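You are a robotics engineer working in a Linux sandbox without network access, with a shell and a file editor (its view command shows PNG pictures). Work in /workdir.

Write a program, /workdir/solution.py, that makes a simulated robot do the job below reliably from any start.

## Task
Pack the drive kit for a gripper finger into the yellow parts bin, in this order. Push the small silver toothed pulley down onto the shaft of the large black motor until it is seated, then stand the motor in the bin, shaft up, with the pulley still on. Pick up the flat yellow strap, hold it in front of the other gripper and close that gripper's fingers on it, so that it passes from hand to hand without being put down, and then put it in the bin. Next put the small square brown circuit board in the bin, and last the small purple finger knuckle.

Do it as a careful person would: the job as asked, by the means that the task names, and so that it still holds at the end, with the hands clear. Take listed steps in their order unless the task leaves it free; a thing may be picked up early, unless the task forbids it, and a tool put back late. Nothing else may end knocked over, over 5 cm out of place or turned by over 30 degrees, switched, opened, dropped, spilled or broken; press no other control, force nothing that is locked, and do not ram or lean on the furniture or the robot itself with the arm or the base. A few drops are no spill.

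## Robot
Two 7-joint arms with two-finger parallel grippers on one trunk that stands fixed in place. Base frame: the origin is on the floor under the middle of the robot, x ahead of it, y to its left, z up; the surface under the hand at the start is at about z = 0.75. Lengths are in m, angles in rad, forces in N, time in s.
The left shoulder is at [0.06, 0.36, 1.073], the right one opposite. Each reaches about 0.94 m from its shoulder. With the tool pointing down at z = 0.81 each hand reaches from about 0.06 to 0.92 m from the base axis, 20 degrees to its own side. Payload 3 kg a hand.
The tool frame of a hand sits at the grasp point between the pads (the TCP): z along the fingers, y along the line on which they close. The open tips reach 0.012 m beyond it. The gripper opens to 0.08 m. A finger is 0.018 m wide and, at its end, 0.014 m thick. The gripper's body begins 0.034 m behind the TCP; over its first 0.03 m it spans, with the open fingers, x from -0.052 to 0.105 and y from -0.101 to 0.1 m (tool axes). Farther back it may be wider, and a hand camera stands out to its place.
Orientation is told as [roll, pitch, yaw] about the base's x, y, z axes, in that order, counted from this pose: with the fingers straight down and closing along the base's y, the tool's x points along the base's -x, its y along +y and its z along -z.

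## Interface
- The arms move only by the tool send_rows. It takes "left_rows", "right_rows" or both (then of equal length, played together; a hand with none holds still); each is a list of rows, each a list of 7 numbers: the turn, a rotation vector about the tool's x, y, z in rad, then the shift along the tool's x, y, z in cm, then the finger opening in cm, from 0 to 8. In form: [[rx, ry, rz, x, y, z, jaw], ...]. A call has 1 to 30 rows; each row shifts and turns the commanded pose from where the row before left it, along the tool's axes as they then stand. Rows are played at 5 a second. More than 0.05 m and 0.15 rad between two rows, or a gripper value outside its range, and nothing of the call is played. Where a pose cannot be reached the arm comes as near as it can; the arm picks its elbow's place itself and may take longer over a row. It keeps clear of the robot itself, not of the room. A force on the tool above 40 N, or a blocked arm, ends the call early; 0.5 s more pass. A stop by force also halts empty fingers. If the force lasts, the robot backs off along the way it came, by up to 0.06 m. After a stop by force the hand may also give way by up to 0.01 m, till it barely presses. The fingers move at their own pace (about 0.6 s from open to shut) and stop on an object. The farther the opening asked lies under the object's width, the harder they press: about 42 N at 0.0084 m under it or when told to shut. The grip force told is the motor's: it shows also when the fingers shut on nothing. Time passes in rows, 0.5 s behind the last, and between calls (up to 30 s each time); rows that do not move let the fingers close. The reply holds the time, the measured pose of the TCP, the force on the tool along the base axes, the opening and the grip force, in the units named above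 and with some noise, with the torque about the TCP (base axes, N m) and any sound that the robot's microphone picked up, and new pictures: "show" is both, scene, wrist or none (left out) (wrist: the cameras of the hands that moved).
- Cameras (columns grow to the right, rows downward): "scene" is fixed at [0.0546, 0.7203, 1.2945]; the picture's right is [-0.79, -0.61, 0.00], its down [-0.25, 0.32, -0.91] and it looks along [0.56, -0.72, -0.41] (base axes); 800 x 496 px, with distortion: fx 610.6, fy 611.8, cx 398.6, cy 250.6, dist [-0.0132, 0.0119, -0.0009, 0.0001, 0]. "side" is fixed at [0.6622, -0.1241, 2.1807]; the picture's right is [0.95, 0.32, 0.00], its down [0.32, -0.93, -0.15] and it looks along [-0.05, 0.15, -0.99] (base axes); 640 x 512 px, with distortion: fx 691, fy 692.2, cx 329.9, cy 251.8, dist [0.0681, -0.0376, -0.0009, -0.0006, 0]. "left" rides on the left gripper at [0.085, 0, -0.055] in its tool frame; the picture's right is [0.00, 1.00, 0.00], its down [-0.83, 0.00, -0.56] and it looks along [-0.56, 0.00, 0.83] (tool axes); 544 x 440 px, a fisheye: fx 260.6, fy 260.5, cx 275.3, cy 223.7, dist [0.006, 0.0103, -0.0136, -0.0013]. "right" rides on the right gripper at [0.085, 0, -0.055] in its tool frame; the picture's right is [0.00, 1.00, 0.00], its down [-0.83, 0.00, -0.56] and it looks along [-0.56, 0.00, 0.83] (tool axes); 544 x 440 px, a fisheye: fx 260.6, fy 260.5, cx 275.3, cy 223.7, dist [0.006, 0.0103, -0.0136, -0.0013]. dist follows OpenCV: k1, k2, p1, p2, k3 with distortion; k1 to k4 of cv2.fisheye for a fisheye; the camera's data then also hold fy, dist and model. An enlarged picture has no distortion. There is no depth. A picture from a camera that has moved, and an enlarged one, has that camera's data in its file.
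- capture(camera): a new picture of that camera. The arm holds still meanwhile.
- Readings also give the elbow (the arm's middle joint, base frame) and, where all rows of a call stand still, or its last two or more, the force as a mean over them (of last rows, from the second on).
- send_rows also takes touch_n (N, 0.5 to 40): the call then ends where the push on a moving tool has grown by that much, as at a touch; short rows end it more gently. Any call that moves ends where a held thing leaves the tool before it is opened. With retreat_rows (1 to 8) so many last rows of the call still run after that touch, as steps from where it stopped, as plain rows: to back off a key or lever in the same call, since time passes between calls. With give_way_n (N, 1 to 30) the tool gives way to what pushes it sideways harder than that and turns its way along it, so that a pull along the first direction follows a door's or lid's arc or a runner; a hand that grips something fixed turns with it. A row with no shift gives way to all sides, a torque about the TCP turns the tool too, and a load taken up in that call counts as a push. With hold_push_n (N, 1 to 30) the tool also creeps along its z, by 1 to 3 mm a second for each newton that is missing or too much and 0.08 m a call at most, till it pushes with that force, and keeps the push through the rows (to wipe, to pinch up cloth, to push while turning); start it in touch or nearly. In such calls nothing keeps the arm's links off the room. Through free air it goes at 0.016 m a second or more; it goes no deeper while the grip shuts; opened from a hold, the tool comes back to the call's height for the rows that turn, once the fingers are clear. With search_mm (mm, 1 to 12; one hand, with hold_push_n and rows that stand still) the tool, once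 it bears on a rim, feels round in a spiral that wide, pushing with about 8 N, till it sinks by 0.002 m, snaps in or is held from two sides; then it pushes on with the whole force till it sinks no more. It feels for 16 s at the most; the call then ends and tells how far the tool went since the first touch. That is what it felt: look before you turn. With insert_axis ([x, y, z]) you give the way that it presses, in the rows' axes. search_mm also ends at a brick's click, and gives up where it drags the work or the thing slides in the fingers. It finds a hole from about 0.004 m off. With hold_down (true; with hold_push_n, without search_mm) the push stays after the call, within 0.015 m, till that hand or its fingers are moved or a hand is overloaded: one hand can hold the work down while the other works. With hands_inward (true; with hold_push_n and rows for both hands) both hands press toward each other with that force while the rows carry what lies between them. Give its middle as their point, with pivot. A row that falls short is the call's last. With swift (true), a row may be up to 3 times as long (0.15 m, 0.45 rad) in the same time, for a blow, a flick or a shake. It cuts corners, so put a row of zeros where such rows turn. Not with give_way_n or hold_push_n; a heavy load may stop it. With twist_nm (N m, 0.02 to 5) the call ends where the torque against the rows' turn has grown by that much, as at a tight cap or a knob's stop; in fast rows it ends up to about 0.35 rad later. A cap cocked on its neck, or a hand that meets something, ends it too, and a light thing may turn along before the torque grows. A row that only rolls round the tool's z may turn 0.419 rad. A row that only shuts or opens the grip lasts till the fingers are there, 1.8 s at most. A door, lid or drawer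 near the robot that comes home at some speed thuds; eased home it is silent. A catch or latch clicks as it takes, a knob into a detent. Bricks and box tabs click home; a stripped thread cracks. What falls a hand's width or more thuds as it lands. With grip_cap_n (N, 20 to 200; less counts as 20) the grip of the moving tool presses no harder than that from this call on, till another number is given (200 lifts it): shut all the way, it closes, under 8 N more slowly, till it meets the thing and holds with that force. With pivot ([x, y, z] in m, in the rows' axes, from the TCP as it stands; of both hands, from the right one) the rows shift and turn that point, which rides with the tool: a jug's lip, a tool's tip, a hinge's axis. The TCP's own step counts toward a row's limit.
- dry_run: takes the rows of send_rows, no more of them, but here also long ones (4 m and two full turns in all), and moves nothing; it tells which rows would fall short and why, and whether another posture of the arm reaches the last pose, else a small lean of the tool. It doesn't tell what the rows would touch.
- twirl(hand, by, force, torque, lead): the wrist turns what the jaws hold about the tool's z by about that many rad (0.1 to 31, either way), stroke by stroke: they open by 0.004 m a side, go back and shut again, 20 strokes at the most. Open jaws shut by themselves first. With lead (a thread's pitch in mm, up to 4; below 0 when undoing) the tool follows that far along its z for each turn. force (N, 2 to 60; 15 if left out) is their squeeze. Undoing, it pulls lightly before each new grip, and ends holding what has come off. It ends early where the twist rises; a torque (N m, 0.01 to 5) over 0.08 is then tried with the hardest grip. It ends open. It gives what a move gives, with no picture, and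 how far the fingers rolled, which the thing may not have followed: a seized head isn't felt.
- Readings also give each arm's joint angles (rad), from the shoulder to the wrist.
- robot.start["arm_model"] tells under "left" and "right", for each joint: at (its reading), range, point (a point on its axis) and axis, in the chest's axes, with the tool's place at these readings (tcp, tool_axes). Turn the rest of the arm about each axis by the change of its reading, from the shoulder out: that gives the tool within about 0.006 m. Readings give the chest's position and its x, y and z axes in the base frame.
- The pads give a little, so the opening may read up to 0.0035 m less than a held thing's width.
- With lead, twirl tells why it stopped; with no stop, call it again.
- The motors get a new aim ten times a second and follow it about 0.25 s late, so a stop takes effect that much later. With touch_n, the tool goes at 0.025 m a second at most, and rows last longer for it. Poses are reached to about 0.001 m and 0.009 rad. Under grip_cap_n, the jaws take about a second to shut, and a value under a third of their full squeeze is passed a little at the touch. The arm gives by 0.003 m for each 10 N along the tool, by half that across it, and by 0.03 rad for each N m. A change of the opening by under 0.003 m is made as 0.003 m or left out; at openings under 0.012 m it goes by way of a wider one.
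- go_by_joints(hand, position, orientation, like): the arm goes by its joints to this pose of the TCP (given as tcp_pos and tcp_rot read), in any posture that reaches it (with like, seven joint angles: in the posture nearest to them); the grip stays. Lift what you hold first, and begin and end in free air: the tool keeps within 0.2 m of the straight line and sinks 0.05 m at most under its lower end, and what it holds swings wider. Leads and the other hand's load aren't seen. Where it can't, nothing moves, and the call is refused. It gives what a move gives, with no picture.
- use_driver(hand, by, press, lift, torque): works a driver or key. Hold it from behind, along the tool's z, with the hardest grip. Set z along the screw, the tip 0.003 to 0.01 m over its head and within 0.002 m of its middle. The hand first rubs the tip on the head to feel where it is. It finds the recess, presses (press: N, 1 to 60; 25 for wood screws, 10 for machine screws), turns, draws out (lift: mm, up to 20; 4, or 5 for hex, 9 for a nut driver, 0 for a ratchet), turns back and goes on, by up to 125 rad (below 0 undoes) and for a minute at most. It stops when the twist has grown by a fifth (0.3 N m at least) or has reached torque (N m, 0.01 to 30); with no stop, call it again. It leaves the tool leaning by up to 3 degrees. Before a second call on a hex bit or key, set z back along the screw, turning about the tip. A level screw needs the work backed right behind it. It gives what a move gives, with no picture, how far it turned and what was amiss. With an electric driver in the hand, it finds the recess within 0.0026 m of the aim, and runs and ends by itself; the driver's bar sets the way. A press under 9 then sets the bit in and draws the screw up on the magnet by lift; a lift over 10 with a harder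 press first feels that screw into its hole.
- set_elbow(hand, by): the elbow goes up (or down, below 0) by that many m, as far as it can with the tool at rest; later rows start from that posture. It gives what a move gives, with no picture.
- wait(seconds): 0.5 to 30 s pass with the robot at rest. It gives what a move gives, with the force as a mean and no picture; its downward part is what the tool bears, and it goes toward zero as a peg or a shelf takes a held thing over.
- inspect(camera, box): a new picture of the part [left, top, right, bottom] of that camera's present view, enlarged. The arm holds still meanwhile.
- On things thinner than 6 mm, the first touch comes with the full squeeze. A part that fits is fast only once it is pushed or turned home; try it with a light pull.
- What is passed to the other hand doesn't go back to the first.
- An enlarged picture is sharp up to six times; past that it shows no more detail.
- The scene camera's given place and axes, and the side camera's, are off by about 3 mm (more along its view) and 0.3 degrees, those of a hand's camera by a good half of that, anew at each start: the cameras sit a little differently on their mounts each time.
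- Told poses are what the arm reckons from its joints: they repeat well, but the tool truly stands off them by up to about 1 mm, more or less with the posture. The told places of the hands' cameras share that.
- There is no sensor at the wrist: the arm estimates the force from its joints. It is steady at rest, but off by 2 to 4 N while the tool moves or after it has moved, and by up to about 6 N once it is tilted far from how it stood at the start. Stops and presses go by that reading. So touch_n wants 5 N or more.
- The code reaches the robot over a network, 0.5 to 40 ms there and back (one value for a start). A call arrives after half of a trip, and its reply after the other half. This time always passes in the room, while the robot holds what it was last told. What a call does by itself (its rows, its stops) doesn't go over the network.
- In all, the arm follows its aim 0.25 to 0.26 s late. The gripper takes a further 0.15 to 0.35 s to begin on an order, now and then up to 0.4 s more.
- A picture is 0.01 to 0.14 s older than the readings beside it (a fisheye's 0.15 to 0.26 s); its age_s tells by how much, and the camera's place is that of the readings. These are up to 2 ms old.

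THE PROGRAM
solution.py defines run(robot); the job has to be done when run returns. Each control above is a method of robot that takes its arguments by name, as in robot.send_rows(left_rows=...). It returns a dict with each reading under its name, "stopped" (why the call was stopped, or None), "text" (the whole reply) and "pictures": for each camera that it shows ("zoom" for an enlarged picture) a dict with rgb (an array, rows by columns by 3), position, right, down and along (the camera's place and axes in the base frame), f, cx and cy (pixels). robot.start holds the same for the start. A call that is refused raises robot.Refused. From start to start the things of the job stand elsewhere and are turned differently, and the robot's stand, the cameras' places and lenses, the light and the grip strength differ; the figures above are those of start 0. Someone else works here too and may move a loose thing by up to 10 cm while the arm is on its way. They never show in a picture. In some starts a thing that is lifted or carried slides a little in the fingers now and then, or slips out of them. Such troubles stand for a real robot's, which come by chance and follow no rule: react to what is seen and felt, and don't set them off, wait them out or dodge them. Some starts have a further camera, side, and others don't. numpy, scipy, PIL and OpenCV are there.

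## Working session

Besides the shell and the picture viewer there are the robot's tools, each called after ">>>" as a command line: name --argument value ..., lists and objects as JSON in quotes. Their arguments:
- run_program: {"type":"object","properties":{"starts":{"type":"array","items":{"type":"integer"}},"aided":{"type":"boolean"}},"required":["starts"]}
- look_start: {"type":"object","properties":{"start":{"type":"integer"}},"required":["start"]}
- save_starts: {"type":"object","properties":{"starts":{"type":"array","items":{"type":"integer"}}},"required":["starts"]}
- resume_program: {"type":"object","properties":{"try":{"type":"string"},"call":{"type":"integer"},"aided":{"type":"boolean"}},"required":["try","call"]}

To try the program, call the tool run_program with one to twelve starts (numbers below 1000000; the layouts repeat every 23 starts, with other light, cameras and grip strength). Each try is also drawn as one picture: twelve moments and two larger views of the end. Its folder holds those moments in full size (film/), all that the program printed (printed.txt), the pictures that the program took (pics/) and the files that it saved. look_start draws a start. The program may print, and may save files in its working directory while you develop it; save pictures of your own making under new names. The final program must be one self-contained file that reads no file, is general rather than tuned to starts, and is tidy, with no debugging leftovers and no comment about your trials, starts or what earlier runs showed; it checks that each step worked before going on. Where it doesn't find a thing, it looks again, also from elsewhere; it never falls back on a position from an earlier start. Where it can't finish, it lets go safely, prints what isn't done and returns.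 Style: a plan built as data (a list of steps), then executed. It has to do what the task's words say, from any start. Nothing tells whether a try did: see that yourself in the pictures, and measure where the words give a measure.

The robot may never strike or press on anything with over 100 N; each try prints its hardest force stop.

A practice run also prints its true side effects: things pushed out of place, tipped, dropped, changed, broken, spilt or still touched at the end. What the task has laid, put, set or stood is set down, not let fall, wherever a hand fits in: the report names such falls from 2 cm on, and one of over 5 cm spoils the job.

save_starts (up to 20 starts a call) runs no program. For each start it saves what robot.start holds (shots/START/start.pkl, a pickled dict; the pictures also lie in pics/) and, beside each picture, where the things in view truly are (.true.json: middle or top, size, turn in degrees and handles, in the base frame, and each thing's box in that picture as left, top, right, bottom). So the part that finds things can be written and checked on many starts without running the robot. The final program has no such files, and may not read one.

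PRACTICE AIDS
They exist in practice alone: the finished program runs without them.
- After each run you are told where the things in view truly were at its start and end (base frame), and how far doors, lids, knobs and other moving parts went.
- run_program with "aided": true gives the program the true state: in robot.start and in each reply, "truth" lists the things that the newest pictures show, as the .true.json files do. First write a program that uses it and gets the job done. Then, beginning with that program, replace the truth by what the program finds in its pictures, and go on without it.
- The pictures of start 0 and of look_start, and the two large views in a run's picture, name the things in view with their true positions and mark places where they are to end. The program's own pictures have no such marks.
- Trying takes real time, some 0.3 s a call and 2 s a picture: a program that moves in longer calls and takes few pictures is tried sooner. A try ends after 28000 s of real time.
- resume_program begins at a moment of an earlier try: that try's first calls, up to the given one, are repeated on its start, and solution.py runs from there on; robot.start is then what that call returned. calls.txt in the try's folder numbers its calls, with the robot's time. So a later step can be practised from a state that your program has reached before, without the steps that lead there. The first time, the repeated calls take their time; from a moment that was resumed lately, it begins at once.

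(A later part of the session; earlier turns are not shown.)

```bash
cd /workdir; cat src/c_room.py
```

```text
# ---------------------------------------------------------------- the room

class Room:
    """Where the known things are, and how far it is to everything else on the bench."""

    CELL = 0.008
    CORNER = np.array([0.25, -0.85, TABLE + CELL / 2])
    CELLS = (100, 205, 58)

    def __init__(self):
        self.things = {}
        self.gap = np.ones(self.CELLS, np.float32)
        self.near_edge = None

    def place(self, name, pose):
        """Note where a thing is, or with None that this is not known. What is in the bin goes with it."""
        if name == "bin" and name in self.things:
            if pose is not None:
                for packed in [other for other in self.things if other != name and self.in_bin(other)]:
                    self.things[packed] = pose @ inverse(self.things[name]) @ self.things[packed]
                self.things[name] = pose
        elif pose is None:
            self.things.pop(name, None)
        else:
            self.things[name] = pose

    def in_bin(self, name):
        if name not in self.things or "bin" not in self.things:
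            return False
        x, y, _ = np.abs(carry(inverse(self.things["bin"]), self.things[name][:3, 3]))
        return x < SIZE["bin"][0] / 2 and y < SIZE["bin"][1] / 2

    def map_obstacles(self, views):
        """Carve away all space through which bare bench is seen; what remains is in the way."""
        points = (np.indices(self.CELLS).reshape(3, -1).T * self.CELL + self.CORNER).astype(np.float32)
        rim = TABLE + SIZE["bin"][2] + self.CELL
        for view in views:
            bench = view.looks("bench") > 0.5
            depth = np.where(points[:, 2] > rim,
                             view.read(ndimage.distance_transform_edt(bench | (view.looks("yellow") > 0.5)), points),
                             view.read(ndimage.distance_transform_edt(bench), points))
            reach = 0.5 * self.CELL * view.f / np.linalg.norm(points - view.position, axis=1)
            points = points[depth <= np.maximum(reach, 1.5)]

        for name, pose in self.things.items():
            x, y, _ = SIZE[name]
            top = SIZE[name][2] + min(x, y, 0.04)
            distance = box_distance(carry(inverse(pose), points), (-x / 2, -y / 2, 0), (x / 2, y / 2, top))
            points = points[distance > (0.018 if name in ("bin", "motor") else 0.008)]

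        # What is left is real if it hides bench from several views, and stands on it or hides it from many.
        near, far = bench_extent(views)
        self.near_edge = near[0]
        witnesses = np.zeros(self.CELLS, int)
        cells = tuple(((points - self.CORNER) / self.CELL).round().astype(int).T)
        for view in views:
            offset = points - view.position
            behind = view.position[:2] + offset[:, :2] * (TABLE - view.position[2]) / np.minimum(offset[:, 2:], -1e-3)
            witnesses[cells] += ((behind > near) & (behind < far)).all(1) & view.shows(view.project(points))
        sure = witnesses >= 7
        sure[:, :, 0] = witnesses[:, :, 0] >= 3
        solid = ndimage.binary_propagation(sure, np.ones((3, 3, 3)), witnesses >= 3)
        self.gap = (ndimage.distance_transform_edt(~solid) - 0.5).astype(np.float32) * self.CELL

    def distance(self, points, ignore=()):
        """How far each of these points is from the nearest obstacle, the table aside."""
        flat = points.reshape(-1, 3)
        result = ndimage.map_coordinates(self.gap, ((flat - self.CORNER) / self.CELL).T, order=1, mode="nearest")
        for name, pose in self.things.items():
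            if name not in ignore:
                close = np.linalg.norm(flat - pose[:3, 3], axis=1) < np.linalg.norm(SIZE[name]) + 0.06
                local = carry(inverse(pose), flat[close])
                nearest = np.min([box_distance(local, *box) for box in BOXES[name]], 0)
                result[close] = np.minimum(result[close], nearest)
        return result.reshape(points.shape[:-1])

    def clearance(self, poses, surface, ignore=()):
        """The clearance of a hand's surface at each of these poses."""
        return self.distance(np.array([carry(pose, surface) for pose in poses]), ignore).min(1)

    def arm_clearance(self, arm, joints):
        return self.distance(arm.forearm(joints)).min(1) - 0.06

    def route(self, arm, goal):
        """A short path to the goal that keeps clear of everything and, if it can, keeps a load over the bench."""
        start, end = arm.coordinates(arm.pose), arm.coordinates(goal)
        surface = arm.surface()[::3]
        detours = [(x, y) for x in (0.42, 0.52, 0.62) for y in np.linspace(start[1], end[1], 3)]
        detours += [(x + dx, y + dy) for x, y in (start[:2], end[:2])
                    for dx, dy in ((-0.12, 0), (-0.09, 0.09), (-0.09, -0.09), (0, 0.12), (0, -0.12))]
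        options = [[end]]
        for height in max(start[2], end[2]) + np.array([0, 0.04, 0.08, 0.14, 0.22, 0.30]):
            up, over = np.r_[start[:2], height, start[3:]], np.r_[end[:2], height, end[3:]]
            options.append([up, over, end])
            for spot in detours:
                turn = [np.r_[spot, height, start[3:]], np.r_[spot, height, end[3:]]]
                options.append([up, *turn, over, end])
                options.append([np.r_[spot, start[2:]], *turn, np.r_[spot, end[2:]], end])
        edge = min(start[0], end[0], self.near_edge + 0.05) if arm.load else -np.inf
        options.sort(key=lambda stops: np.linalg.norm(np.diff([start, *stops], axis=0)[:, :3], axis=1).sum()
                     + 0.02 * len(stops) + (min(stop[0] for stop in stops) < edge))
        at_start, at_end = self.clearance([arm.pose, goal], surface)
        best, best_margin = None, -ROOMY + TIGHT
        for stops in options:
            path = arm.path(stops)
            wanted = np.minimum(at_start + 0.1 * np.linalg.norm(path[:, :3, 3] - start[:3], axis=1),
                                at_end + 0.1 * np.linalg.norm(path[:, :3, 3] - end[:3], axis=1)) - 0.004
            wanted = np.clip(wanted, min(TIGHT, at_start, at_end), ROOMY)
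            clear = self.clearance(path, surface)
            margin = (clear - wanted).min()
            if margin <= best_margin or clear.min() < min(TIGHT, at_start, at_end) - 0.002:
                continue
            joints = arm.track(path)
            if joints is None:
                continue
            links = self.arm_clearance(arm, joints)
            margin = min(margin, links.min() - min(0.01, links[0] - 0.004, links[-1] - 0.004))
            if margin >= 0:
                return path
            if margin > best_margin:
                best, best_margin = path, margin
        if best is None:
            raise Trouble(f"the {arm.name} hand has no clear way")
        return best

    def bin_relief(self, cells, margin):
        """Over these spots of the bin's frame, the height of what lies within the margin."""
        relief = np.full(cells.shape[:-1], BIN_FLOOR)
        for name in ("bin", "motor"):
            if name in self.things:
                place = inverse(self.things["bin"]) @ self.things[name]
                local = carry(inverse(place), cells)[..., :2]
                for low, high in BOXES[name]:
                    under = box_distance(local, low[:2], high[:2]) < margin
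                    relief[under] = np.maximum(relief[under], place[2, 3] + high[2] + 0.001)
        return relief


# ---------------------------------------------------------------- choosing grasps and places

ROCK = np.radians(27)
ROCKING = about((-0.009, 0, FINGERTIP), frame(pitch=ROCK))  # the hand leans over a corner of its fingertips


class Grip:
    """A way to hold a thing: the tool's frame in the thing's, and the width between the pads.

    The height is that of the fingertips over the thing's foot. With a shift, the thing juts out away
    from the camera. A flat thing gives the pads little to hold; a rocked grip turns it deeper in.
    """

    def __init__(self, name, yaw, width, height, shift=0.0, pitch=0.0, cost=0.0, rocked=False):
        self.name, self.width, self.rocked = name, width, rocked
        self.style = (width, height, shift, pitch, rocked)
        self.opening = min(OPEN, width + 0.018)
        self.cost = cost + (1 if name == "motor" else 6) * abs(pitch)
        self.pose = frame(yaw=yaw) @ tool(-shift, 0, height + FINGERTIP * np.cos(pitch) + 0.009 * abs(np.sin(pitch)), pitch=pitch)
        self.last_pose = self.pose @ ROCKING if rocked else self.pose
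        turned = rocked * (ROCK - 0.009 * np.sin(ROCK) / (shift + SIZE[name][0] / 2))
        self.load = name, about((0, 0, FINGERTIP - 0.002), frame(pitch=-turned)) @ inverse(self.pose)
        self.firm = rocked or SIZE[name][2] - height > 2 * SHALLOW


def grips(name):
    """The ways to take a thing off the table."""
    length, width, _ = SIZE[name]
    halves, quarters = (0, np.pi), np.arange(4) * np.pi / 2
    pitches = np.radians([0, 12, -12, 24])
    if name == "pulley":
        return [Grip(name, yaw, width, height, pitch=pitch, cost=cost) for yaw in np.arange(24) * np.pi / 12
                for pitch in pitches[:3] for height, cost in ((0.004, 0), (0.007, 0.5))]
    if name == "motor":
        return [Grip(name, yaw, width, 0.035, shift, pitch, cost) for yaw in quarters
                for pitch in np.radians([0, 8, 16, -15]) for shift, cost in ((0, 0), (0.01, 0.5))]
    if name == "knuckle":
        return [Grip(name, yaw, width, 0.0015, pitch=pitch) for yaw in halves for pitch in pitches]
    if name == "strap":
        sides = [(yaw, width) for yaw in halves]
        rocked, plain = ((0, 0), (0.018, 0.1), (0.034, 0.3)), (0, 0.018, -0.018, 0.034, -0.034)
    else:
        sides = list(zip(quarters, (width, length) * 2))
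        rocked, plain = ((0.011, 0), (0.006, 0.5)), (0, 0.007)
    return ([Grip(name, *side, 0, shift, cost=cost, rocked=True) for side in sides for shift, cost in rocked]
            + [Grip(name, *side, 0, shift, pitch, 1.5 + 10 * abs(shift)) for side in sides for shift in plain for pitch in pitches])


# The ways to set the shut fingertips, or in a leaning hand their lower edge, on top of the pulley on its shaft.
PRESSES = [Grip("motor", yaw, 0.0, SEAT + SIZE["pulley"][2], 0.0063 * np.sign(pitch), pitch, 5 * abs(pitch))
           for yaw in np.arange(24) * np.pi / 12 for pitch in np.radians([0, 12, -12])]


def approach_cost(room, arm, poses, surfaces, ignore, hover=HOVER):
    """What it costs to come straight down to each of these poses; infinite where it cannot be done."""
    joints, cost = arm.postures(poses)
    cost = np.maximum(cost, arm.postures([raised(pose, hover) for pose in poses])[1])
    links = room.arm_clearance(arm, joints)
    for i in np.nonzero(np.isfinite(cost))[0]:
        way = [raised(poses[i], height) for height in np.linspace(0, hover, 6)]
        clear = min(room.clearance(way, surfaces[i], ignore).min(), links[i] + 0.01)
        cost[i] += 2 * max(0, 1 - clear / 0.02) ** 2 + 4 * max(0, 1 - clear / TIGHT) if clear > 0.003 else np.inf
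    return cost


def best_grasp(room, arms, place, choices, onward):
    """The best (cost, arm, grip) for a thing at this place, or (inf, None, None).

    onward(arm, grip) tells the cost of the next move. Without it the thing is only to be shifted.
    """
    poses = [place @ pose for grip in choices for pose in (grip.pose, grip.last_pose)]
    surfaces = [hand_points(opening) for grip in choices for opening in (grip.opening, grip.width)]
    options = []
    for arm in arms:
        costs = approach_cost(room, arm, poses, surfaces, (choices[0].name,)).reshape(-1, 2).max(1)
        for cost, grip in zip(costs, choices):
            ready = alike(arm.pose, raised(place @ grip.pose, HOVER), 0.012, 0.15)
            options.append((cost + grip.cost + 0.4 * (not ready) + 4 * (bool(onward) and not grip.firm), arm, grip))
    best = np.inf, None, None
    for cost, arm, grip in sorted(options, key=lambda option: option[0]):
        if cost + 0.3 < best[0] and cost + (onward(arm, grip) if onward else 0) < best[0]:
            best = cost + (onward(arm, grip) if onward else 0), arm, grip
    return best


def remembered(onward):
    """The same costs of the next move, worked out only once for grips that differ by their yaw alone."""
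    known = {}

    def cost(arm, grip):
        if (arm, grip.style) not in known:
            known[arm, grip.style] = onward(arm, grip)
        return known[arm, grip.style]

    return onward and cost


def free_spots(room, name):
    """The roomiest frames on the table before the robot for putting a thing down, each as (cost, frame)."""
    spots = grid(room.near_edge + np.arange(0.1, 0.35, 0.06), np.arange(-0.3, 0.31, 0.06), [TABLE]).reshape(-1, 3)
    space = room.distance(spots + (0, 0, 0.01), (name,)) - max(SIZE[name]) / 2
    costs = np.where(space > 0.02, abs(spots[:, 1]) + 10 * np.maximum(0, 0.08 - space), np.inf)
    return [(costs[i], frame(*spots[i], yaw=yaw)) for i in np.argsort(costs)[:20] if np.isfinite(costs[i])
            for yaw in np.arange(0, 2 * np.pi / SYMMETRY[name] - 1e-6, np.pi / 4)]


def handy_spots(room, arms, name, onward):
    """The free spots, each with the cost of taking the thing from there and going on with it."""
    choices = [grip for grip in grips(name) if grip.cost < 0.4]
    return [(0.3 * cost + best_grasp(room, arms, spot, choices, onward)[0], spot) for cost, spot in free_spots(room, name)]


def shaft_place(room, arm, load):
    """The best tool pose with the pulley seated on the shaft, as (cost, pose)."""
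    seat = carry(room.things["motor"], (0, 0, SEAT))
    goals = [frame(*seat, yaw=yaw) @ inverse(load[1]) for yaw in np.arange(24) * np.pi / 12]
    costs = approach_cost(room, arm, goals, [hand_points(0.034)] * len(goals), ("motor", "pulley"), 0.06)
    costs += [0.3 * turn_between(arm.pose, goal) for goal in goals]
    return costs.min(), goals[costs.argmin()]


def bin_lookout(room, arm):
    """The best pose from which a hand's camera sees all of the bin's floor, as (cost, pose)."""
    stands = [tool(x, y, z, pitch=pitch) for y in (0, -0.04, 0.04)
              for x, z, pitch in ((0.055, 0.19, 0.3), (0.075, 0.20, 0.0), (0.04, 0.20, 0.0))]
    poses = [room.things["bin"] @ frame(yaw=yaw) @ stand for yaw in (0, np.pi) for stand in stands]
    costs = approach_cost(room, arm, poses, [arm.surface()] * len(poses), (), 0.0)
    costs += [turn_between(arm.pose, pose) + 10 * np.linalg.norm((arm.pose - pose)[:3, 3]).round(1) + 0.1 * (i % len(stands))
              for i, pose in enumerate(poses)]
    return costs.min(), poses[costs.argmin()]


def bin_hover(pose):
    """The pose straight above this one from which a hand goes down into the bin."""
    return raised(pose, TABLE + SIZE["bin"][2] + 0.08 - pose[2, 3])


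def release_opening(width):
    return min(OPEN, width + 0.012)


def bin_place(room, arm, load, width):
    """The best tool pose for letting go of a load that wide in the bin, as (cost, pose), or (inf, None).

    The hand's width only fits along the bin, with the camera hanging outside a side wall. The motor
    is set down upright, against a side and halfway back, which leaves room for the hand beside it.
    For the small things the hand leans, so as to bring them as near to the floor as it can.
    """
    name, held = load
    hand = hand_points(release_opening(width))
    hand = hand[hand[:, 2] > -0.135]
    if name == "motor":
        level = inverse(held)
        level[:3, 3] = 0
        leans = [(0.0, frame(yaw=-yaw_of(level @ FINGERS_DOWN)) @ level)]
    else:
        leans = [(pitch + abs(roll), tool(pitch=pitch, roll=roll)) for pitch in np.radians(range(0, 31, 6))
                 for roll in np.radians(range(-15, 16, 5))]
    cells = grid(np.arange(-0.2, 0.2, 0.001), np.arange(-0.22, 0.22, 0.001), [0.0])[:, :, 0]
    beneath = [(inverse(room.things[other]) @ room.things["bin"], BOXES[other][0])
               for other in ("strap", "board") if room.in_bin(other)]
    options = {1: [], -1: []}
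    for margin, penalty in ((0.009, 0.0), (0.007, 0.3), (0.005, 1.2)):
        relief = room.bin_relief(cells, margin)

        def lowest(points, places):
            index = ((places[:, None, :2] - cells[0, 0, :2] + points[:, :2]) * 1000 + 0.5).astype(int)
            return (relief[index[..., 0], index[..., 1]] - points[:, 2]).max(1)

        for side, (lean, turn) in itertools.product(options, leans):
            turn = frame(yaw=np.pi * (side < 0)) @ turn
            body = carry(turn @ held, SURFACE[name])
            resting = BIN_FLOOR - body[:, 2].min()
            places = grid(side * np.arange(-0.06, -0.005, 0.003), np.arange(-0.084, 0.002, 0.004), [0.0]).reshape(-1, 3)
            places = places[lowest(body, places) < resting + 0.001]
            places[:, 2] = np.maximum(lowest(carry(turn, hand), places), resting)
            if name == "motor":
                costs = 10 * (0.06 - abs(places[:, 0]) - places[:, 1]) + 150 * np.maximum(0, -0.018 - places[:, 1])
                costs[places[:, 2] > resting + 0.0005] = np.inf
            else:
                feet = places + body.mean(0) - (0, 0, SIZE[name][2] / 2)
                falls = feet[:, 2] - BIN_FLOOR
                for local, (low, high) in beneath:
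                    falls -= high[2] * (box_distance(carry(local, feet)[:, :2], low[:2], high[:2]) == 0)
                costs = np.where(falls < 0.04, 0.5 * lean + 30 * falls + 200 * np.maximum(0, falls - 0.017), np.inf)
            options[side] += [(penalty + cost, place, turn) for cost, place in zip(costs, places) if cost < np.inf]

    options = [option for some in options.values() for option in sorted(some, key=lambda option: option[0])[:400]]
    if not options:
        return np.inf, None
    poses = [room.things["bin"] @ frame(*place) @ turn for _, place, turn in options]
    costs = [option[0] for option in options] + arm.postures(poses)[1]
    whole = hand_points(release_opening(width), load)
    for i in np.argsort(costs)[:np.isfinite(costs).sum()][:300:2]:
        extra = approach_cost(room, arm, [poses[i]], [whole], tuple(room.things), (bin_hover(poses[i]) - poses[i])[2, 3])[0]
        if np.isfinite(extra):
            return options[i][0] + extra, poses[i]
    return np.inf, None
```

```bash
cd /workdir; cat src/d_job.py
```

```text
# ---------------------------------------------------------------- the job

class Job:
    """The robot, what is known of the bench, and the steps of the plan."""

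    def __init__(self, robot):
        self.robot = robot
        self.arms = [Arm(name, robot.start) for name in ("left", "right")]
        self.room = Room()
        self.surveys = 0
        self.put_away = set()
        self.receiver = {}
        self.snapped = False

    def other(self, arm):
        return self.arms[arm is self.arms[0]]

    def holder(self, name):
        return next((arm for arm in self.arms if arm.load and arm.load[0] == name), None)

    # ------------------------------------------------------------ moving

    def note(self, reply):
        for arm in self.arms:
            arm.note(reply)
        self.snapped |= "snap" in str(reply.get("heard"))
        return reply

    def play(self, paths, **options):
        """Send the arms along paths {arm: poses}. Gives why they were stopped, if so; raises if a load is lost."""
        count = max(len(path) for path in paths.values())
        rows = {}
        for arm, path in paths.items():
            poses = np.array([arm.pose, *path, *[path[-1]] * (count - len(path))])
            steps = inverse(poses[:-1]) @ poses[1:]
            rows[f"{arm.name}_rows"] = np.column_stack([Rotation.from_matrix(steps[:, :3, :3]).as_rotvec(),
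                                                        100 * steps[:, :3, 3], [100 * arm.jaw] * count]).tolist()
        for first in range(0, count, 30):
            part = {key: whole[first:first + 30] for key, whole in rows.items()}
            stopped = self.note(self.robot.send_rows(**part, **options))["stopped"]
            if stopped:
                break
        if stopped and "left the tool" in stopped:
            self.note(self.robot.wait(seconds=1))
        for arm in self.arms:
            if arm.load and arm.width < 0.003:
                (name, held), arm.load = arm.load, None
                self.room.things[name] = standing(arm.pose @ held)
                raise Trouble(f"the {name} slipped out of the {arm.name} hand")
        return stopped

    def move(self, arm, *goals, stride=0.02, **options):
        """Go straight through these poses. Tells whether the hand got there without a stop."""
        return not self.play({arm: arm.path([arm.coordinates(goal) for goal in goals], stride)}, **options)

    def travel(self, arm, goal, alone=True):
        """Go to a pose by a clear way, once the other arm is out of the way."""
        if alone:
            self.park(self.other(arm))
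        if not alike(arm.pose, goal, 0.003, 0.02):
            stopped = self.play({arm: self.room.route(arm, goal)})
            if not alike(arm.pose, goal, 0.015, 0.1):
                raise Trouble(f"the {arm.name} hand did not get where it should: {stopped}")

    def park(self, arm):
        x, y, z = np.add(HOLD, (self.room.near_edge, 0, 0)) if arm.load else PARK
        goal = tool(x, arm.side * y, z)
        if not alike(arm.pose, goal, 0.03, 0.2):
            self.travel(arm, goal, alone=False)
            easy = arm.postures([goal])[0][0]
            if abs(arm.joints - easy).max() > 0.5:
                self.note(self.robot.go_by_joints(hand=arm.name, position=goal[:3, 3].tolist(),
                                                  orientation=[0, 0, 0], like=easy.tolist()))

    def park_both(self):
        for arm in self.arms:
            self.park(arm)

    def lower(self, arm, goal, creep=0.012):
        """Come straight down to a pose, slowly at the end, ready to stop at a touch. Gives the height still missing."""
        self.move(arm, raised(goal, max(arm.pose[2, 3] - goal[2, 3], creep)))
        if self.move(arm, raised(goal, creep), stride=0.005, touch_n=10):
            self.move(arm, goal, stride=0.002, touch_n=7)
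        return arm.pose[2, 3] - goal[2, 3]

    def rise(self, arm, height):
        if not self.move(arm, raised(arm.pose, height)):
            raise Trouble(f"the {arm.name} hand was stopped on its way up")

    def set_jaw(self, arm, opening, **options):
        arm.jaw = opening
        self.play({arm: [arm.pose]}, **options)

    def let_go(self, arm, opening):
        arm.load = None
        self.set_jaw(arm, opening)

    def shut_on(self, arm, grip):
        """Close the fingers and tell whether they have stopped on something of the right width."""
        self.set_jaw(arm, 0.0, grip_cap_n=20 if grip.rocked else 200)
        if abs(arm.width + 0.001 - grip.width) > 0.004:
            self.set_jaw(arm, grip.opening)
            return False
        arm.load = grip.load
        return True

    def rock(self, arm):
        """Lean the hand and press lightly, so that the table turns a flat thing deeper into the fingers."""
        leaning = arm.pose @ ROCKING
        if self.move(arm, raised(arm.pose, 0.003), raised(leaning, 0.003)):
            self.move(arm, raised(leaning, -0.002), stride=0.0015, touch_n=12)
        self.set_jaw(arm, 0.0, grip_cap_n=200)

    # ------------------------------------------------------------ looking

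    def view(self, arm):
        self.note(self.robot.wait(seconds=0.5))
        return View(self.robot.capture(camera=arm.name)["pictures"][arm.name], arm.tint, arm.pose[:3, :3] @ arm.mount)

    def enlarge(self, arm, whole, name, pose):
        """An enlarged picture of where the whole picture shows a thing at this pose."""
        pixels = whole.project(carry(pose, SURFACE[name]))
        middle = (pixels.min(0) + pixels.max(0)) / 2
        half = min(max(0.6 * np.ptp(pixels, axis=0).max() + 14, 45), whole.size.min() / 2 - 1)
        middle = np.clip(middle, half, whole.size - half)
        reply = self.robot.inspect(camera=arm.name, box=[int(edge) for edge in (*middle - half, *middle + half)])
        return View(reply["pictures"]["zoom"], whole.tint, arm.pose[:3, :3] @ arm.mount)

    def survey(self):
        """Look the bench over from above with both hands: find the things and map the obstacles."""
        if self.surveys:
            self.park_both()
        views = {arm: [] for arm in self.arms}
        self.play({arm: arm.path([arm.coordinates(raised(arm.pose, max(0, SURVEY[0][2] - arm.pose[2, 3])))])
                   for arm in self.arms})
        for x, y, z, *turn in np.add(SURVEY, self.surveys % 2 * np.array(ELSEWHERE)):
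            yaw, pitch = np.radians(turn)
            self.play({arm: arm.path([arm.coordinates(tool(x, arm.side * y, z, -arm.side * yaw, pitch))])
                       for arm in self.arms})
            for arm in self.arms:
                views[arm].append((self.view(arm), arm.pose))
        if not self.surveys:
            for arm in self.arms:
                arm.tint = np.median([view.tint for view, _ in views[arm]], 0)
                arm.mount = np.median([mount_error(view, pose) for view, pose in views[arm]], 0)
                for view, pose in views[arm]:
                    view.position += pose[:3, :3] @ arm.mount
        self.surveys += 1
        views = [view for arm in self.arms for view, _ in views[arm]]
        for name in SIZE:
            if not self.holder(name) and name not in self.put_away:
                self.room.place(name, find(name, views))
        self.room.map_obstacles(views)

    def locate(self, name):
        """Make sure that a thing's place is known, searching the bench again if it is not."""
        if name not in self.room.things:
            self.survey()
        if name not in self.room.things:
            raise Trouble(f"the {name} is nowhere to be seen")

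    def look(self, arm, name):
        """Measure a thing anew from close by, as it may have been moved. Gives the close view of it."""
        whole = self.view(arm)
        expected = self.room.things.pop(name)
        candidates = spot(name, [whole], expected[:2, 3] - 0.15, expected[:2, 3] + 0.15, expected[2, 3])
        candidates.sort(key=lambda candidate: -candidate[0] - 0.3 * alike(candidate[1], expected, 0.01, np.inf))
        for _, guess in candidates[:3]:
            _, guess = refine(name, [whole], guess, (0.003,))
            close = self.enlarge(arm, whole, name, guess)
            fit, pose = refine(name, [close], guess, (0.002, 0.0007))
            if fit > 0.4:
                self.room.things[name] = pose
                return close
        raise Trouble(f"the {name} is not where it was")

    def look_at_load(self, arm):
        """Measure how the hand holds its load, which may have slid in the fingers."""
        name, held = arm.load
        fit, held = refine_held(self.enlarge(arm, self.view(arm), name, arm.pose @ held), arm.pose, arm.load)
        if fit > 0.68:
            arm.load = name, held

    def confirm(self, name, seen):
        """Count a thing as put away. If it was not seen in its place, first seek it on the bench."""
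        self.put_away.discard(name)
        if not seen:
            expected = self.room.things.get(name)
            self.survey()
            if name not in self.room.things:
                self.room.place(name, expected)
                print(f"the {name} has left the bench, but could not be seen in its place")
            elif not self.room.in_bin(name):
                raise Trouble(f"the {name} is still on the bench")
        self.put_away.add(name)

    # ------------------------------------------------------------ taking and putting

    def reach_for(self, choices, arms, onward=None):
        """Bring a hand over a thing that it has just measured. Gives the arm and the best of these grips.

        Where no hand can both take the thing and go on well with it, it is first shifted to a better spot.
        """
        name = choices[0].name
        self.locate(name)
        looked, shifts, costs = None, 0, remembered(onward)
        for _ in range(7):
            cost, arm, grip = best_grasp(self.room, arms, self.room.things[name], choices, costs)
            if onward and shifts < 2 and (arm is None or cost > DETOUR and not looked and not shifts):
                if self.make_reachable(name, arms, costs, cost - DETOUR):
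                    looked, shifts, costs = None, shifts + 1, remembered(onward)
                    continue
            if arm is None:
                self.room.place(name, None)
                break
            hover = raised(self.room.things[name] @ grip.pose, HOVER)
            if looked is arm and alike(arm.pose, hover, 0.025, 0.3):
                return arm, grip
            self.travel(arm, hover)
            self.look(arm, name)
            looked = arm
        raise Trouble(f"found no way to get at the {name}")

    def make_reachable(self, name, arms, onward, limit):
        """Shift a thing to a spot where it costs less than the limit. Tells whether anything was shifted.

        If the pulley is of no use anywhere, the motor is what stands badly.
        """
        movable = best_grasp(self.room, arms, self.room.things[name], grips(name), None)[1]
        spots = [(cost, spot) for cost, spot in handy_spots(self.room, arms, name, onward) if cost < limit] if movable else []
        if not spots and name == "pulley" and limit == np.inf:
            name, spots = "motor", free_spots(self.room, "motor")
        if spots:
            self.set_down(self.take(name, arms), spots)
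        return bool(spots)

    def take(self, name, arms, onward=None, regrips=2):
        """Pick a thing off the table with one of these arms, and give that arm.

        onward(arm, grip) tells the cost of the next move. Without it the thing is only to be shifted:
        it stays low, and any grip will do.
        """
        arm, grip = self.reach_for(grips(name), arms, onward)
        place = self.room.things[name]
        self.set_jaw(arm, grip.opening)
        missing = self.lower(arm, place @ grip.pose)
        if missing > 0.003 or not self.shut_on(arm, grip):
            self.rise(arm, HOVER - missing)
            raise Trouble(f"the fingers missed the {name}")
        del self.room.things[name]
        if grip.rocked:
            self.rock(arm)
        self.rise(arm, LOW)
        if name in EDGES:
            self.look_at_load(arm)
        if onward and regrips and grip.firm and grip_depth(arm.load) < SHALLOW:
            self.set_down(arm, [(0, place)])
            return self.take(name, arms, onward, regrips - 1)
        return arm

    def set_down(self, arm, spots):
        """Put what the hand holds on the table, at the best of these spots (cost, frame)."""
        name, held = arm.load
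        opening = min(OPEN, arm.width + 0.016)
        turns = np.arange(0, 2 * np.pi - 1e-6, 2 * np.pi / min(SYMMETRY[name], 4))
        spots = [(cost, spot @ frame(yaw=yaw)) for cost, spot in spots for yaw in turns]
        goals = [spot @ inverse(held) for _, spot in spots]
        costs = approach_cost(self.room, arm, goals, [hand_points(opening, arm.load)] * len(goals), ())
        costs += [cost + 0.1 * turn_between(arm.pose, goal) for (cost, _), goal in zip(spots, goals)]
        best = costs.argmin()
        if not np.isfinite(costs[best]):
            raise Trouble(f"found no place to put the {name} down")
        self.travel(arm, raised(goals[best], LOW))
        self.lower(arm, raised(goals[best], -0.001))
        self.let_go(arm, opening)
        self.room.things[name] = spots[best][1]
        self.rise(arm, HOVER)

    def empty_hands(self):
        for arm in self.arms:
            if arm.load:
                self.set_down(arm, free_spots(self.room, arm.load[0]))

    # ------------------------------------------------------------ the pulley

    def line_up(self, arm):
        """Hold the pulley over the shaft and measure both. Gives the tool pose with the pulley seated."""
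        looked = False
        for _ in range(5):
            cost, goal = shaft_place(self.room, arm, arm.load)
            if not np.isfinite(cost):
                raise Trouble("the hand with the pulley cannot get over the motor")
            if looked and alike(arm.pose, raised(goal, 0.045), 0.015, 0.15):
                return goal
            self.travel(arm, raised(goal, 0.045))
            self.look(arm, "motor")
            self.look_at_load(arm)
            looked = True
        raise Trouble("the motor does not stay in its place")

    def push_down(self, arm, force, **options):
        self.play({arm: [arm.pose] * 10}, hold_push_n=force, insert_axis=(-arm.pose[2, :3]).tolist(), **options)

    def thread(self, arm, goal, search):
        """Lower the pulley over the shaft, feeling for it that many mm around if need be. Tells whether it went on."""
        def on_shaft():
            return arm.pose[2, 3] - goal[2, 3] < (SHAFT_TOP - SEAT) / 2

        self.lower(arm, goal, creep=0.02)
        if not on_shaft():
            self.push_down(arm, 12, search_mm=search)
        return on_shaft()

    def slide_pulley_on(self):
        """Put the pulley on the motor's shaft and see that it stays there."""
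        self.locate("motor")
        if "pulley" in self.put_away:
            return
        arm = self.holder("pulley") or self.take("pulley", self.arms, lambda arm, grip: shaft_place(self.room, arm, grip.load)[0])
        for search in (2, 3):
            if self.thread(arm, self.line_up(arm), search):
                break
            self.rise(arm, 0.035)
        else:
            raise Trouble("the pulley did not find the shaft")
        self.let_go(arm, 0.034)
        self.put_away.add("pulley")
        self.rise(arm, HOVER)
        self.confirm("pulley", shows_pulley_on(self.look(arm, "motor"), self.room.things["motor"]))

    def press_pulley(self):
        """Press on the pulley with the shut fingertips, harder and harder, until it is heard to snap home."""
        if self.snapped:
            return
        arm, press = self.reach_for(PRESSES, self.arms)
        self.set_jaw(arm, 0.0)
        if self.lower(arm, self.room.things["motor"] @ press.pose) < 0.005:
            self.push_down(arm, 30)
            for stride in (0.001, 0.003):
                if not self.snapped:
                    self.move(arm, raised(arm.pose, -0.02), stride=stride)
        self.rise(arm, HOVER)
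        self.set_jaw(arm, OPEN)
        if not self.snapped:
            raise Trouble("the pulley did not snap home")

    # ------------------------------------------------------------ from hand to hand

    def hand_over(self, name):
        """One hand holds the thing up before the other, which takes it by its free end."""
        if name in self.receiver:
            return
        self.locate("bin")
        takes = [Grip(name, yaw, SIZE[name][1], -0.007, shift=0.036) for yaw in (0, np.pi)]
        onward = {self.other(arm): bin_place(self.room, arm, takes[0].load, takes[0].width)[0] for arm in self.arms}
        giver = self.holder(name)
        if not giver:
            self.locate(name)
            giver = min(self.arms, key=lambda arm: onward[arm] + best_grasp(self.room, [arm], self.room.things[name], grips(name), None)[0])
            self.take(name, [giver], lambda arm, grip: 0.0)
        taker = self.other(giver)
        underside = frame(z=SIZE[name][2], roll=np.pi)
        fingers = inverse(giver.load[1])[:3, 3]
        options = []
        for take, spin in itertools.product(takes, np.arange(8) * np.pi / 4):
            held_at = frame(self.room.near_edge) @ frame(*MEETING, pitch=spin, roll=-giver.side * np.pi / 2)
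            poses = {giver: held_at @ inverse(giver.load[1]), taker: held_at @ underside @ take.pose}
            if abs((underside @ take.pose)[0, 3] - fingers[0]) > 0.028:
                strain = sum(arm.postures([pose])[1][0] for arm, pose in poses.items())
                turns = [abs(arm.coordinates(pose)[5] - arm.coordinates(arm.pose)[5]) for arm, pose in poses.items()]
                options.append((strain + 0.1 * turns[0] + 0.3 * turns[1], take, poses[giver]))
        _, take, offer = min(options, key=lambda option: option[0])
        self.travel(giver, offer)

        def accept(short_by=0.0):
            return giver.pose @ giver.load[1] @ underside @ take.pose @ frame(z=-short_by)

        self.set_jaw(taker, take.opening)
        self.travel(taker, accept(0.09), alone=False)
        self.look_at_load(giver)
        arrived = self.move(taker, accept(0.04)) and self.move(taker, accept(), stride=0.005, touch_n=10)
        if not (arrived and self.shut_on(taker, take)):
            self.move(taker, taker.pose @ frame(z=-0.09))
            raise Trouble(f"the {taker.name} hand missed the {name}")
        self.let_go(giver, take.opening)
        self.move(giver, giver.pose @ frame(z=-0.08))
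        self.receiver[name] = taker
        self.park(giver)
        self.park(taker)

    # ------------------------------------------------------------ the bin

    def put_in_bin(self, name):
        arms = [self.receiver[name]] if name in self.receiver else self.arms
        arm = self.holder(name) or self.take(name, arms, lambda arm, grip: bin_place(self.room, arm, grip.load, grip.width)[0])
        _, goal = bin_place(self.room, arm, arm.load, arm.width)
        if goal is None:
            raise Trouble(f"the {arm.name} hand cannot bring the {name} into the bin")
        self.travel(arm, bin_hover(goal))
        if not bin_stays(self.view(arm), self.room.things["bin"]):
            self.survey()
            raise Trouble("the bin was not where it had been")
        press = 0.003 if name == "motor" else 0.0
        missing = self.lower(arm, raised(goal, -press)) - press
        if missing > 0.012:
            self.move(arm, bin_hover(arm.pose))
            raise Trouble(f"the hand met something {100 * missing:.1f} cm above its place in the bin")
        self.room.things[name] = standing(arm.pose @ arm.load[1], TABLE + BIN_FLOOR)
        self.let_go(arm, release_opening(arm.width))
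        self.move(arm, bin_hover(arm.pose))

    def seen_in_bin(self, name):
        """Look into the bin and tell whether a thing is there; the motor has to stand, with its pulley on."""
        (_, lookout), arm = min(((bin_lookout(self.room, arm), arm) for arm in self.arms), key=lambda option: option[0][0])
        self.travel(arm, lookout)
        whole = self.view(arm)
        if name not in ("motor", "strap"):
            return shows_colour_in(whole, self.room.things["bin"], name)
        expected = standing(self.room.things[name], TABLE + BIN_FLOOR)
        close = self.enlarge(arm, whole, name, expected)
        if name == "strap":
            return shows_strap_at(close, expected)
        fit, pose = refine(name, [close], expected, (0.004, 0.002, 0.0007))
        if fit > 0.4:
            self.room.things[name] = pose
        return fit > 0.4 and shows_pulley_on(close, pose)

    def pack(self, name):
        """Put a thing in the bin and see that it is there."""
        self.locate("bin")
        if not self.room.in_bin(name):
            self.put_in_bin(name)
        self.confirm(name, self.seen_in_bin(name))


def attempt(job, title, action, *arguments):
    """Do something, and tell whether it went without trouble."""
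    try:
        action(*arguments)
    except (Trouble, job.robot.Refused) as trouble:
        print(f"{title}: {trouble}")
        return False
    return True


def run(robot):
    job = Job(robot)
    for number, (title, step, arguments) in enumerate(PLAN):
        for tries in range(1, ATTEMPTS + 1):
            if attempt(job, title, getattr(job, step), *arguments):
                print("done:", title)
                break
            if tries % 2 == 0:
                attempt(job, "put down what is held", job.empty_hands)
        else:
            print("NOT done:", "; ".join(title for title, _, _ in PLAN[number:]))
            break
    attempt(job, "take the hands away", job.park_both)
```

```bash
cd /workdir; cat build.sh; cat tools/dev.py; cat tools/ed.py
```

```text
#!/bin/sh
# usage: build.sh dev|final [until]
cd /workdir; cat src/a_base.py src/b_view.py src/c_room.py src/d_job.py > prog.py
case $1 in
 final) cp prog.py solution.py;;
 dev) printf 'import sys\nsys.path.insert(0,"/workdir/tools")\nimport dev\ndef run(robot): dev.run(robot,until=%s)\n' ${2:-None} > solution.py;;
esac
"""Development harness: logs pictures with truth; optionally replaces perception by truth."""
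import sys, pickle, time, importlib, traceback
import numpy as np
sys.path.insert(0,'/workdir')
NAMES={'large stepper motor':'motor','parts bin':'bin','yellow motor strap':'strap','brown prototype board':'board','small purple finger knuckle':'knuckle','toothed pulley':'pulley','large stepper motor shaft':'shaft'}
class Spy:
    def __init__(s,robot):
        s.r=robot; s.start=robot.start; s.Refused=robot.Refused; s.truth={}; s.log=[]; s.trace=[]; s.tag=''; s.t=0; s.job=None; s.n=0; s.absorb(robot.start); s.fresh=set()
    def absorb(s,rep):
        s.fresh=set()
        for t in rep.get('truth',[]):
            if t['name'] in NAMES:
                n=NAMES[t['name']]; old=s.truth.get(n); s.truth[n]=t; s.fresh.add(n)
                held=s.job and (s.job.holder(n) or (n in('pulley','shaft') and s.job.holder('motor')))
                if old and not held and s.job and n in s.job.room.things and np.linalg.norm(np.subtract(old['centre'],t['centre']))>0.004 and np.linalg.norm(s.job.room.things[n][:2,3]-t['centre'][:2])>0.012:
                    print(f'{n} is at',t['centre'],t.get('yaw'),t.get('tilt'),'was',old['centre'])
    def __getattr__(s,name):
        f=getattr(s.r,name)
        def call(**kw):
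            rep=f(**kw); s.n+=1; s.t=rep.get('time_s',s.t)
            if rep.get('stopped') and 'as was asked' not in rep['stopped'] and 'bears again' not in rep['stopped'] or rep.get('heard') not in(None,'snap'): print((rep.get('stopped') or '')[:130],rep.get('heard') or '')
            if 'truth' in rep: s.absorb(rep)
            s.trace.append(dict(n=s.n,t=s.t,call=name,rows=len(kw.get('left_rows') or kw.get('right_rows') or []),rep={k:v for k,v in rep.items() if k not in('pictures','truth')},truth={n:s.truth[n] for n in s.fresh},loads={a.name:a.load for a in s.job.arms}))
            if rep.get('pictures'):
                k,p=list(rep['pictures'].items())[0]
                j=s.job
                s.log.append(dict(tag=s.tag,n=s.n,cam=kw.get('camera'),kind=k,pic=p,truth={n:s.truth[n] for n in s.truth},fresh=set(s.fresh),t=s.t,
                    arms={a.name:dict(pose=a.pose,load=a.load,width=a.width) for a in j.arms},things=dict(j.room.things),tint={a.name:a.tint for a in j.arms},mount={a.name:a.mount for a in j.arms}))
            return rep
        return call
def true_pose(P,T,n):
    t=T[n]; c=np.array(t['centre']); yaw=np.radians(t.get('yaw',0))
    if n=='motor' : c[:2]-=0.0045*np.array([np.cos(yaw),np.sin(yaw)])
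    if n=='motor' and 'shaft' in T and np.linalg.norm(c[:2]-T['shaft']['centre'][:2])<.003: c[:2]=(c[:2]+T['shaft']['centre'][:2])/2
    z=t['foot_top_z'][0] if 'foot_top_z' in t else .75
    return P.frame(c[0],c[1],z,yaw=yaw)
def run(robot,until=None):
    import prog as P
    spy=Spy(robot); J=P.Job
    init=J.__init__
    def __init__(self,r): init(self,r); spy.job=self
    J.__init__=__init__
    def err(n,pose):
        if n not in spy.truth: return '?'
        t=true_pose(P,spy.truth,n); d=pose[:3,:3].T@(pose-t)[:3,3]*0+(pose-t)[:3,3]*1000; per=360/P.SYMMETRY[n] if n!='bin' else 360
        a=(np.degrees(P.yaw_of(pose)-P.yaw_of(t))+per/2)%per-per/2
        return f'{n}[{d[0]:.1f} {d[1]:.1f} {a:.0f}]'
    for m in ('look','look_at_load','survey','seen_in_bin','put_in_bin','thread','let_go','make_reachable'):
        def wrap(f,m=m):
            def g(self,*a,**k):
                old=spy.tag; spy.tag={'look':lambda:'look '+a[1],'seen_in_bin':lambda:'check '+a[0],'put_in_bin':lambda:'look bin','look_at_load':lambda:'load '+a[0].load[0]}.get(m,lambda:m)()
                try:
                    n0=spy.n; t0=spy.t; before=a[0].load if m in('look_at_load','let_go') else None
                    if m=='let_go' and before and before[0] not in('pulley',) and self.room.in_bin(before[0]):
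                        print('   release',before[0],a[0].name,'centre',round(P.carry(a[0].pose@before[1],(0,0,P.SIZE[before[0]][2]/2))[2]*1000-754-P.SIZE[before[0]][2]*500))
                    r=f(self,*a,**k)
                    if spy.truth and m=='survey': print('   survey',*[err(n,p) for n,p in self.room.things.items()])
                    if m=='survey' and len(self.room.things)+len(self.put_away-set(self.room.things))+sum(bool(x.load) for x in self.arms)<6: print('survey found only',list(self.room.things))
                    if spy.truth and m=='look': print('      ',a[0].name,err(a[1],self.room.things[a[1]]))
                    if m=='look_at_load':
                        n,h=a[0].load; mid=(0,0,P.SIZE[n][2]/2); c=P.carry(h,mid)*1000; d=P.grip_depth(a[0].load)*1000
                        e=np.round(c-P.carry(P.inverse(a[0].pose),spy.truth[n]['centre'])*1000,1) if n in spy.truth else ''
                        print('      ' if d>3 and h is not before[1] else 'LOAD',n,a[0].name[0],'unclear'*(h is before[1]),np.round(c,1),f'tilt {np.degrees(np.arctan2(h[0,2],-h[2,2])):.0f} depth {d:.1f} moved',np.round(c-P.carry(before[1],mid)*1000,1),'err',e)
                    if m=='make_reachable': print('SHIFT',a[0],r,round(float(a[3]),1))
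                    if m=='thread': print('      ' if r else 'THREAD','thread',r,f'{spy.n-n0} calls {spy.t-t0:.0f}s',np.round((P.inverse(a[1])@a[0].pose)[:3,3]*1000,1))
                    if m=='seen_in_bin' and not r: print('NOT SEEN',a[0])
                    return r
                finally: spy.tag=old
            return g
        setattr(J,m,wrap(getattr(J,m)))
    if until: del P.PLAN[until:]
    import builtins; full=open('full.txt','w',buffering=1)
    def pr(*a,**k):
        t=' '.join(map(str,a)); full.write(f'[{spy.t:.0f}s #{spy.n}] {t}\n')
        if not t.startswith(('done','   ')): builtins.print(f'#{spy.n}',t.strip())
    P.print=pr; globals()['print']=pr
    t0=time.time(); c0=time.process_time()
    try: P.run(spy)
    except Exception: traceback.print_exc(file=sys.stdout)
    finally:
        pickle.dump(spy.log,open('log.pkl','wb')); pickle.dump(spy.trace,open('trace.pkl','wb')); print(f'sim {spy.t:.0f}s real {time.time()-t0:.0f}s cpu {time.process_time()-c0:.0f}s calls {spy.n}')
def sub(path,old,new,count=1):
    s=open(path).read(); assert s.count(old)>=1,(path,old[:60]); open(path,'w').write(s.replace(old,new,count))
def between(path,start,end,new):
    s=open(path).read(); i=s.index(start); j=s.index(end,i); open(path,'w').write(s[:i]+new+s[j:])
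A,B,C,D=['/workdir/src/'+n for n in('a_base.py','b_view.py','c_room.py','d_job.py')]
```

```bash
cd /workdir; python -c "print([(s,s%23) for s in range(302,315)])"; ./build.sh dev; cat solution.py; for s in 202 208; do echo == $s; cat runs/021_start$s/printed.txt; done; grep -n -i "force" runs/021_start202/calls.txt | head; sed -n 1,5p runs/021_start202/calls.txt | cut -c1-200
```

```text
[(302, 3), (303, 4), (304, 5), (305, 6), (306, 7), (307, 8), (308, 9), (309, 10), (310, 11), (311, 12), (312, 13), (313, 14), (314, 15)]
import sys
sys.path.insert(0,"/workdir/tools")
import dev
def run(robot): dev.run(robot,until=None)
== 202
done: survey the bench
done: slide the pulley onto the motor's shaft
done: press the pulley home
done: stand the motor in the bin
done: pass the strap from hand to hand
done: put the strap in the bin
done: put the circuit board in the bin
done: put the knuckle in the bin
== 208
done: survey the bench
done: slide the pulley onto the motor's shaft
done: press the pulley home
stand the motor in the bin: the motor slipped out of the left hand
done: stand the motor in the bin
done: pass the strap from hand to hand
done: put the strap in the bin
done: put the circuit board in the bin
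done: put the knuckle in the bin
1 1.8 s send_rows
2 4.1 s send_rows
3 5.1 s wait
4 5.1 s capture
5 6.2 s wait
```

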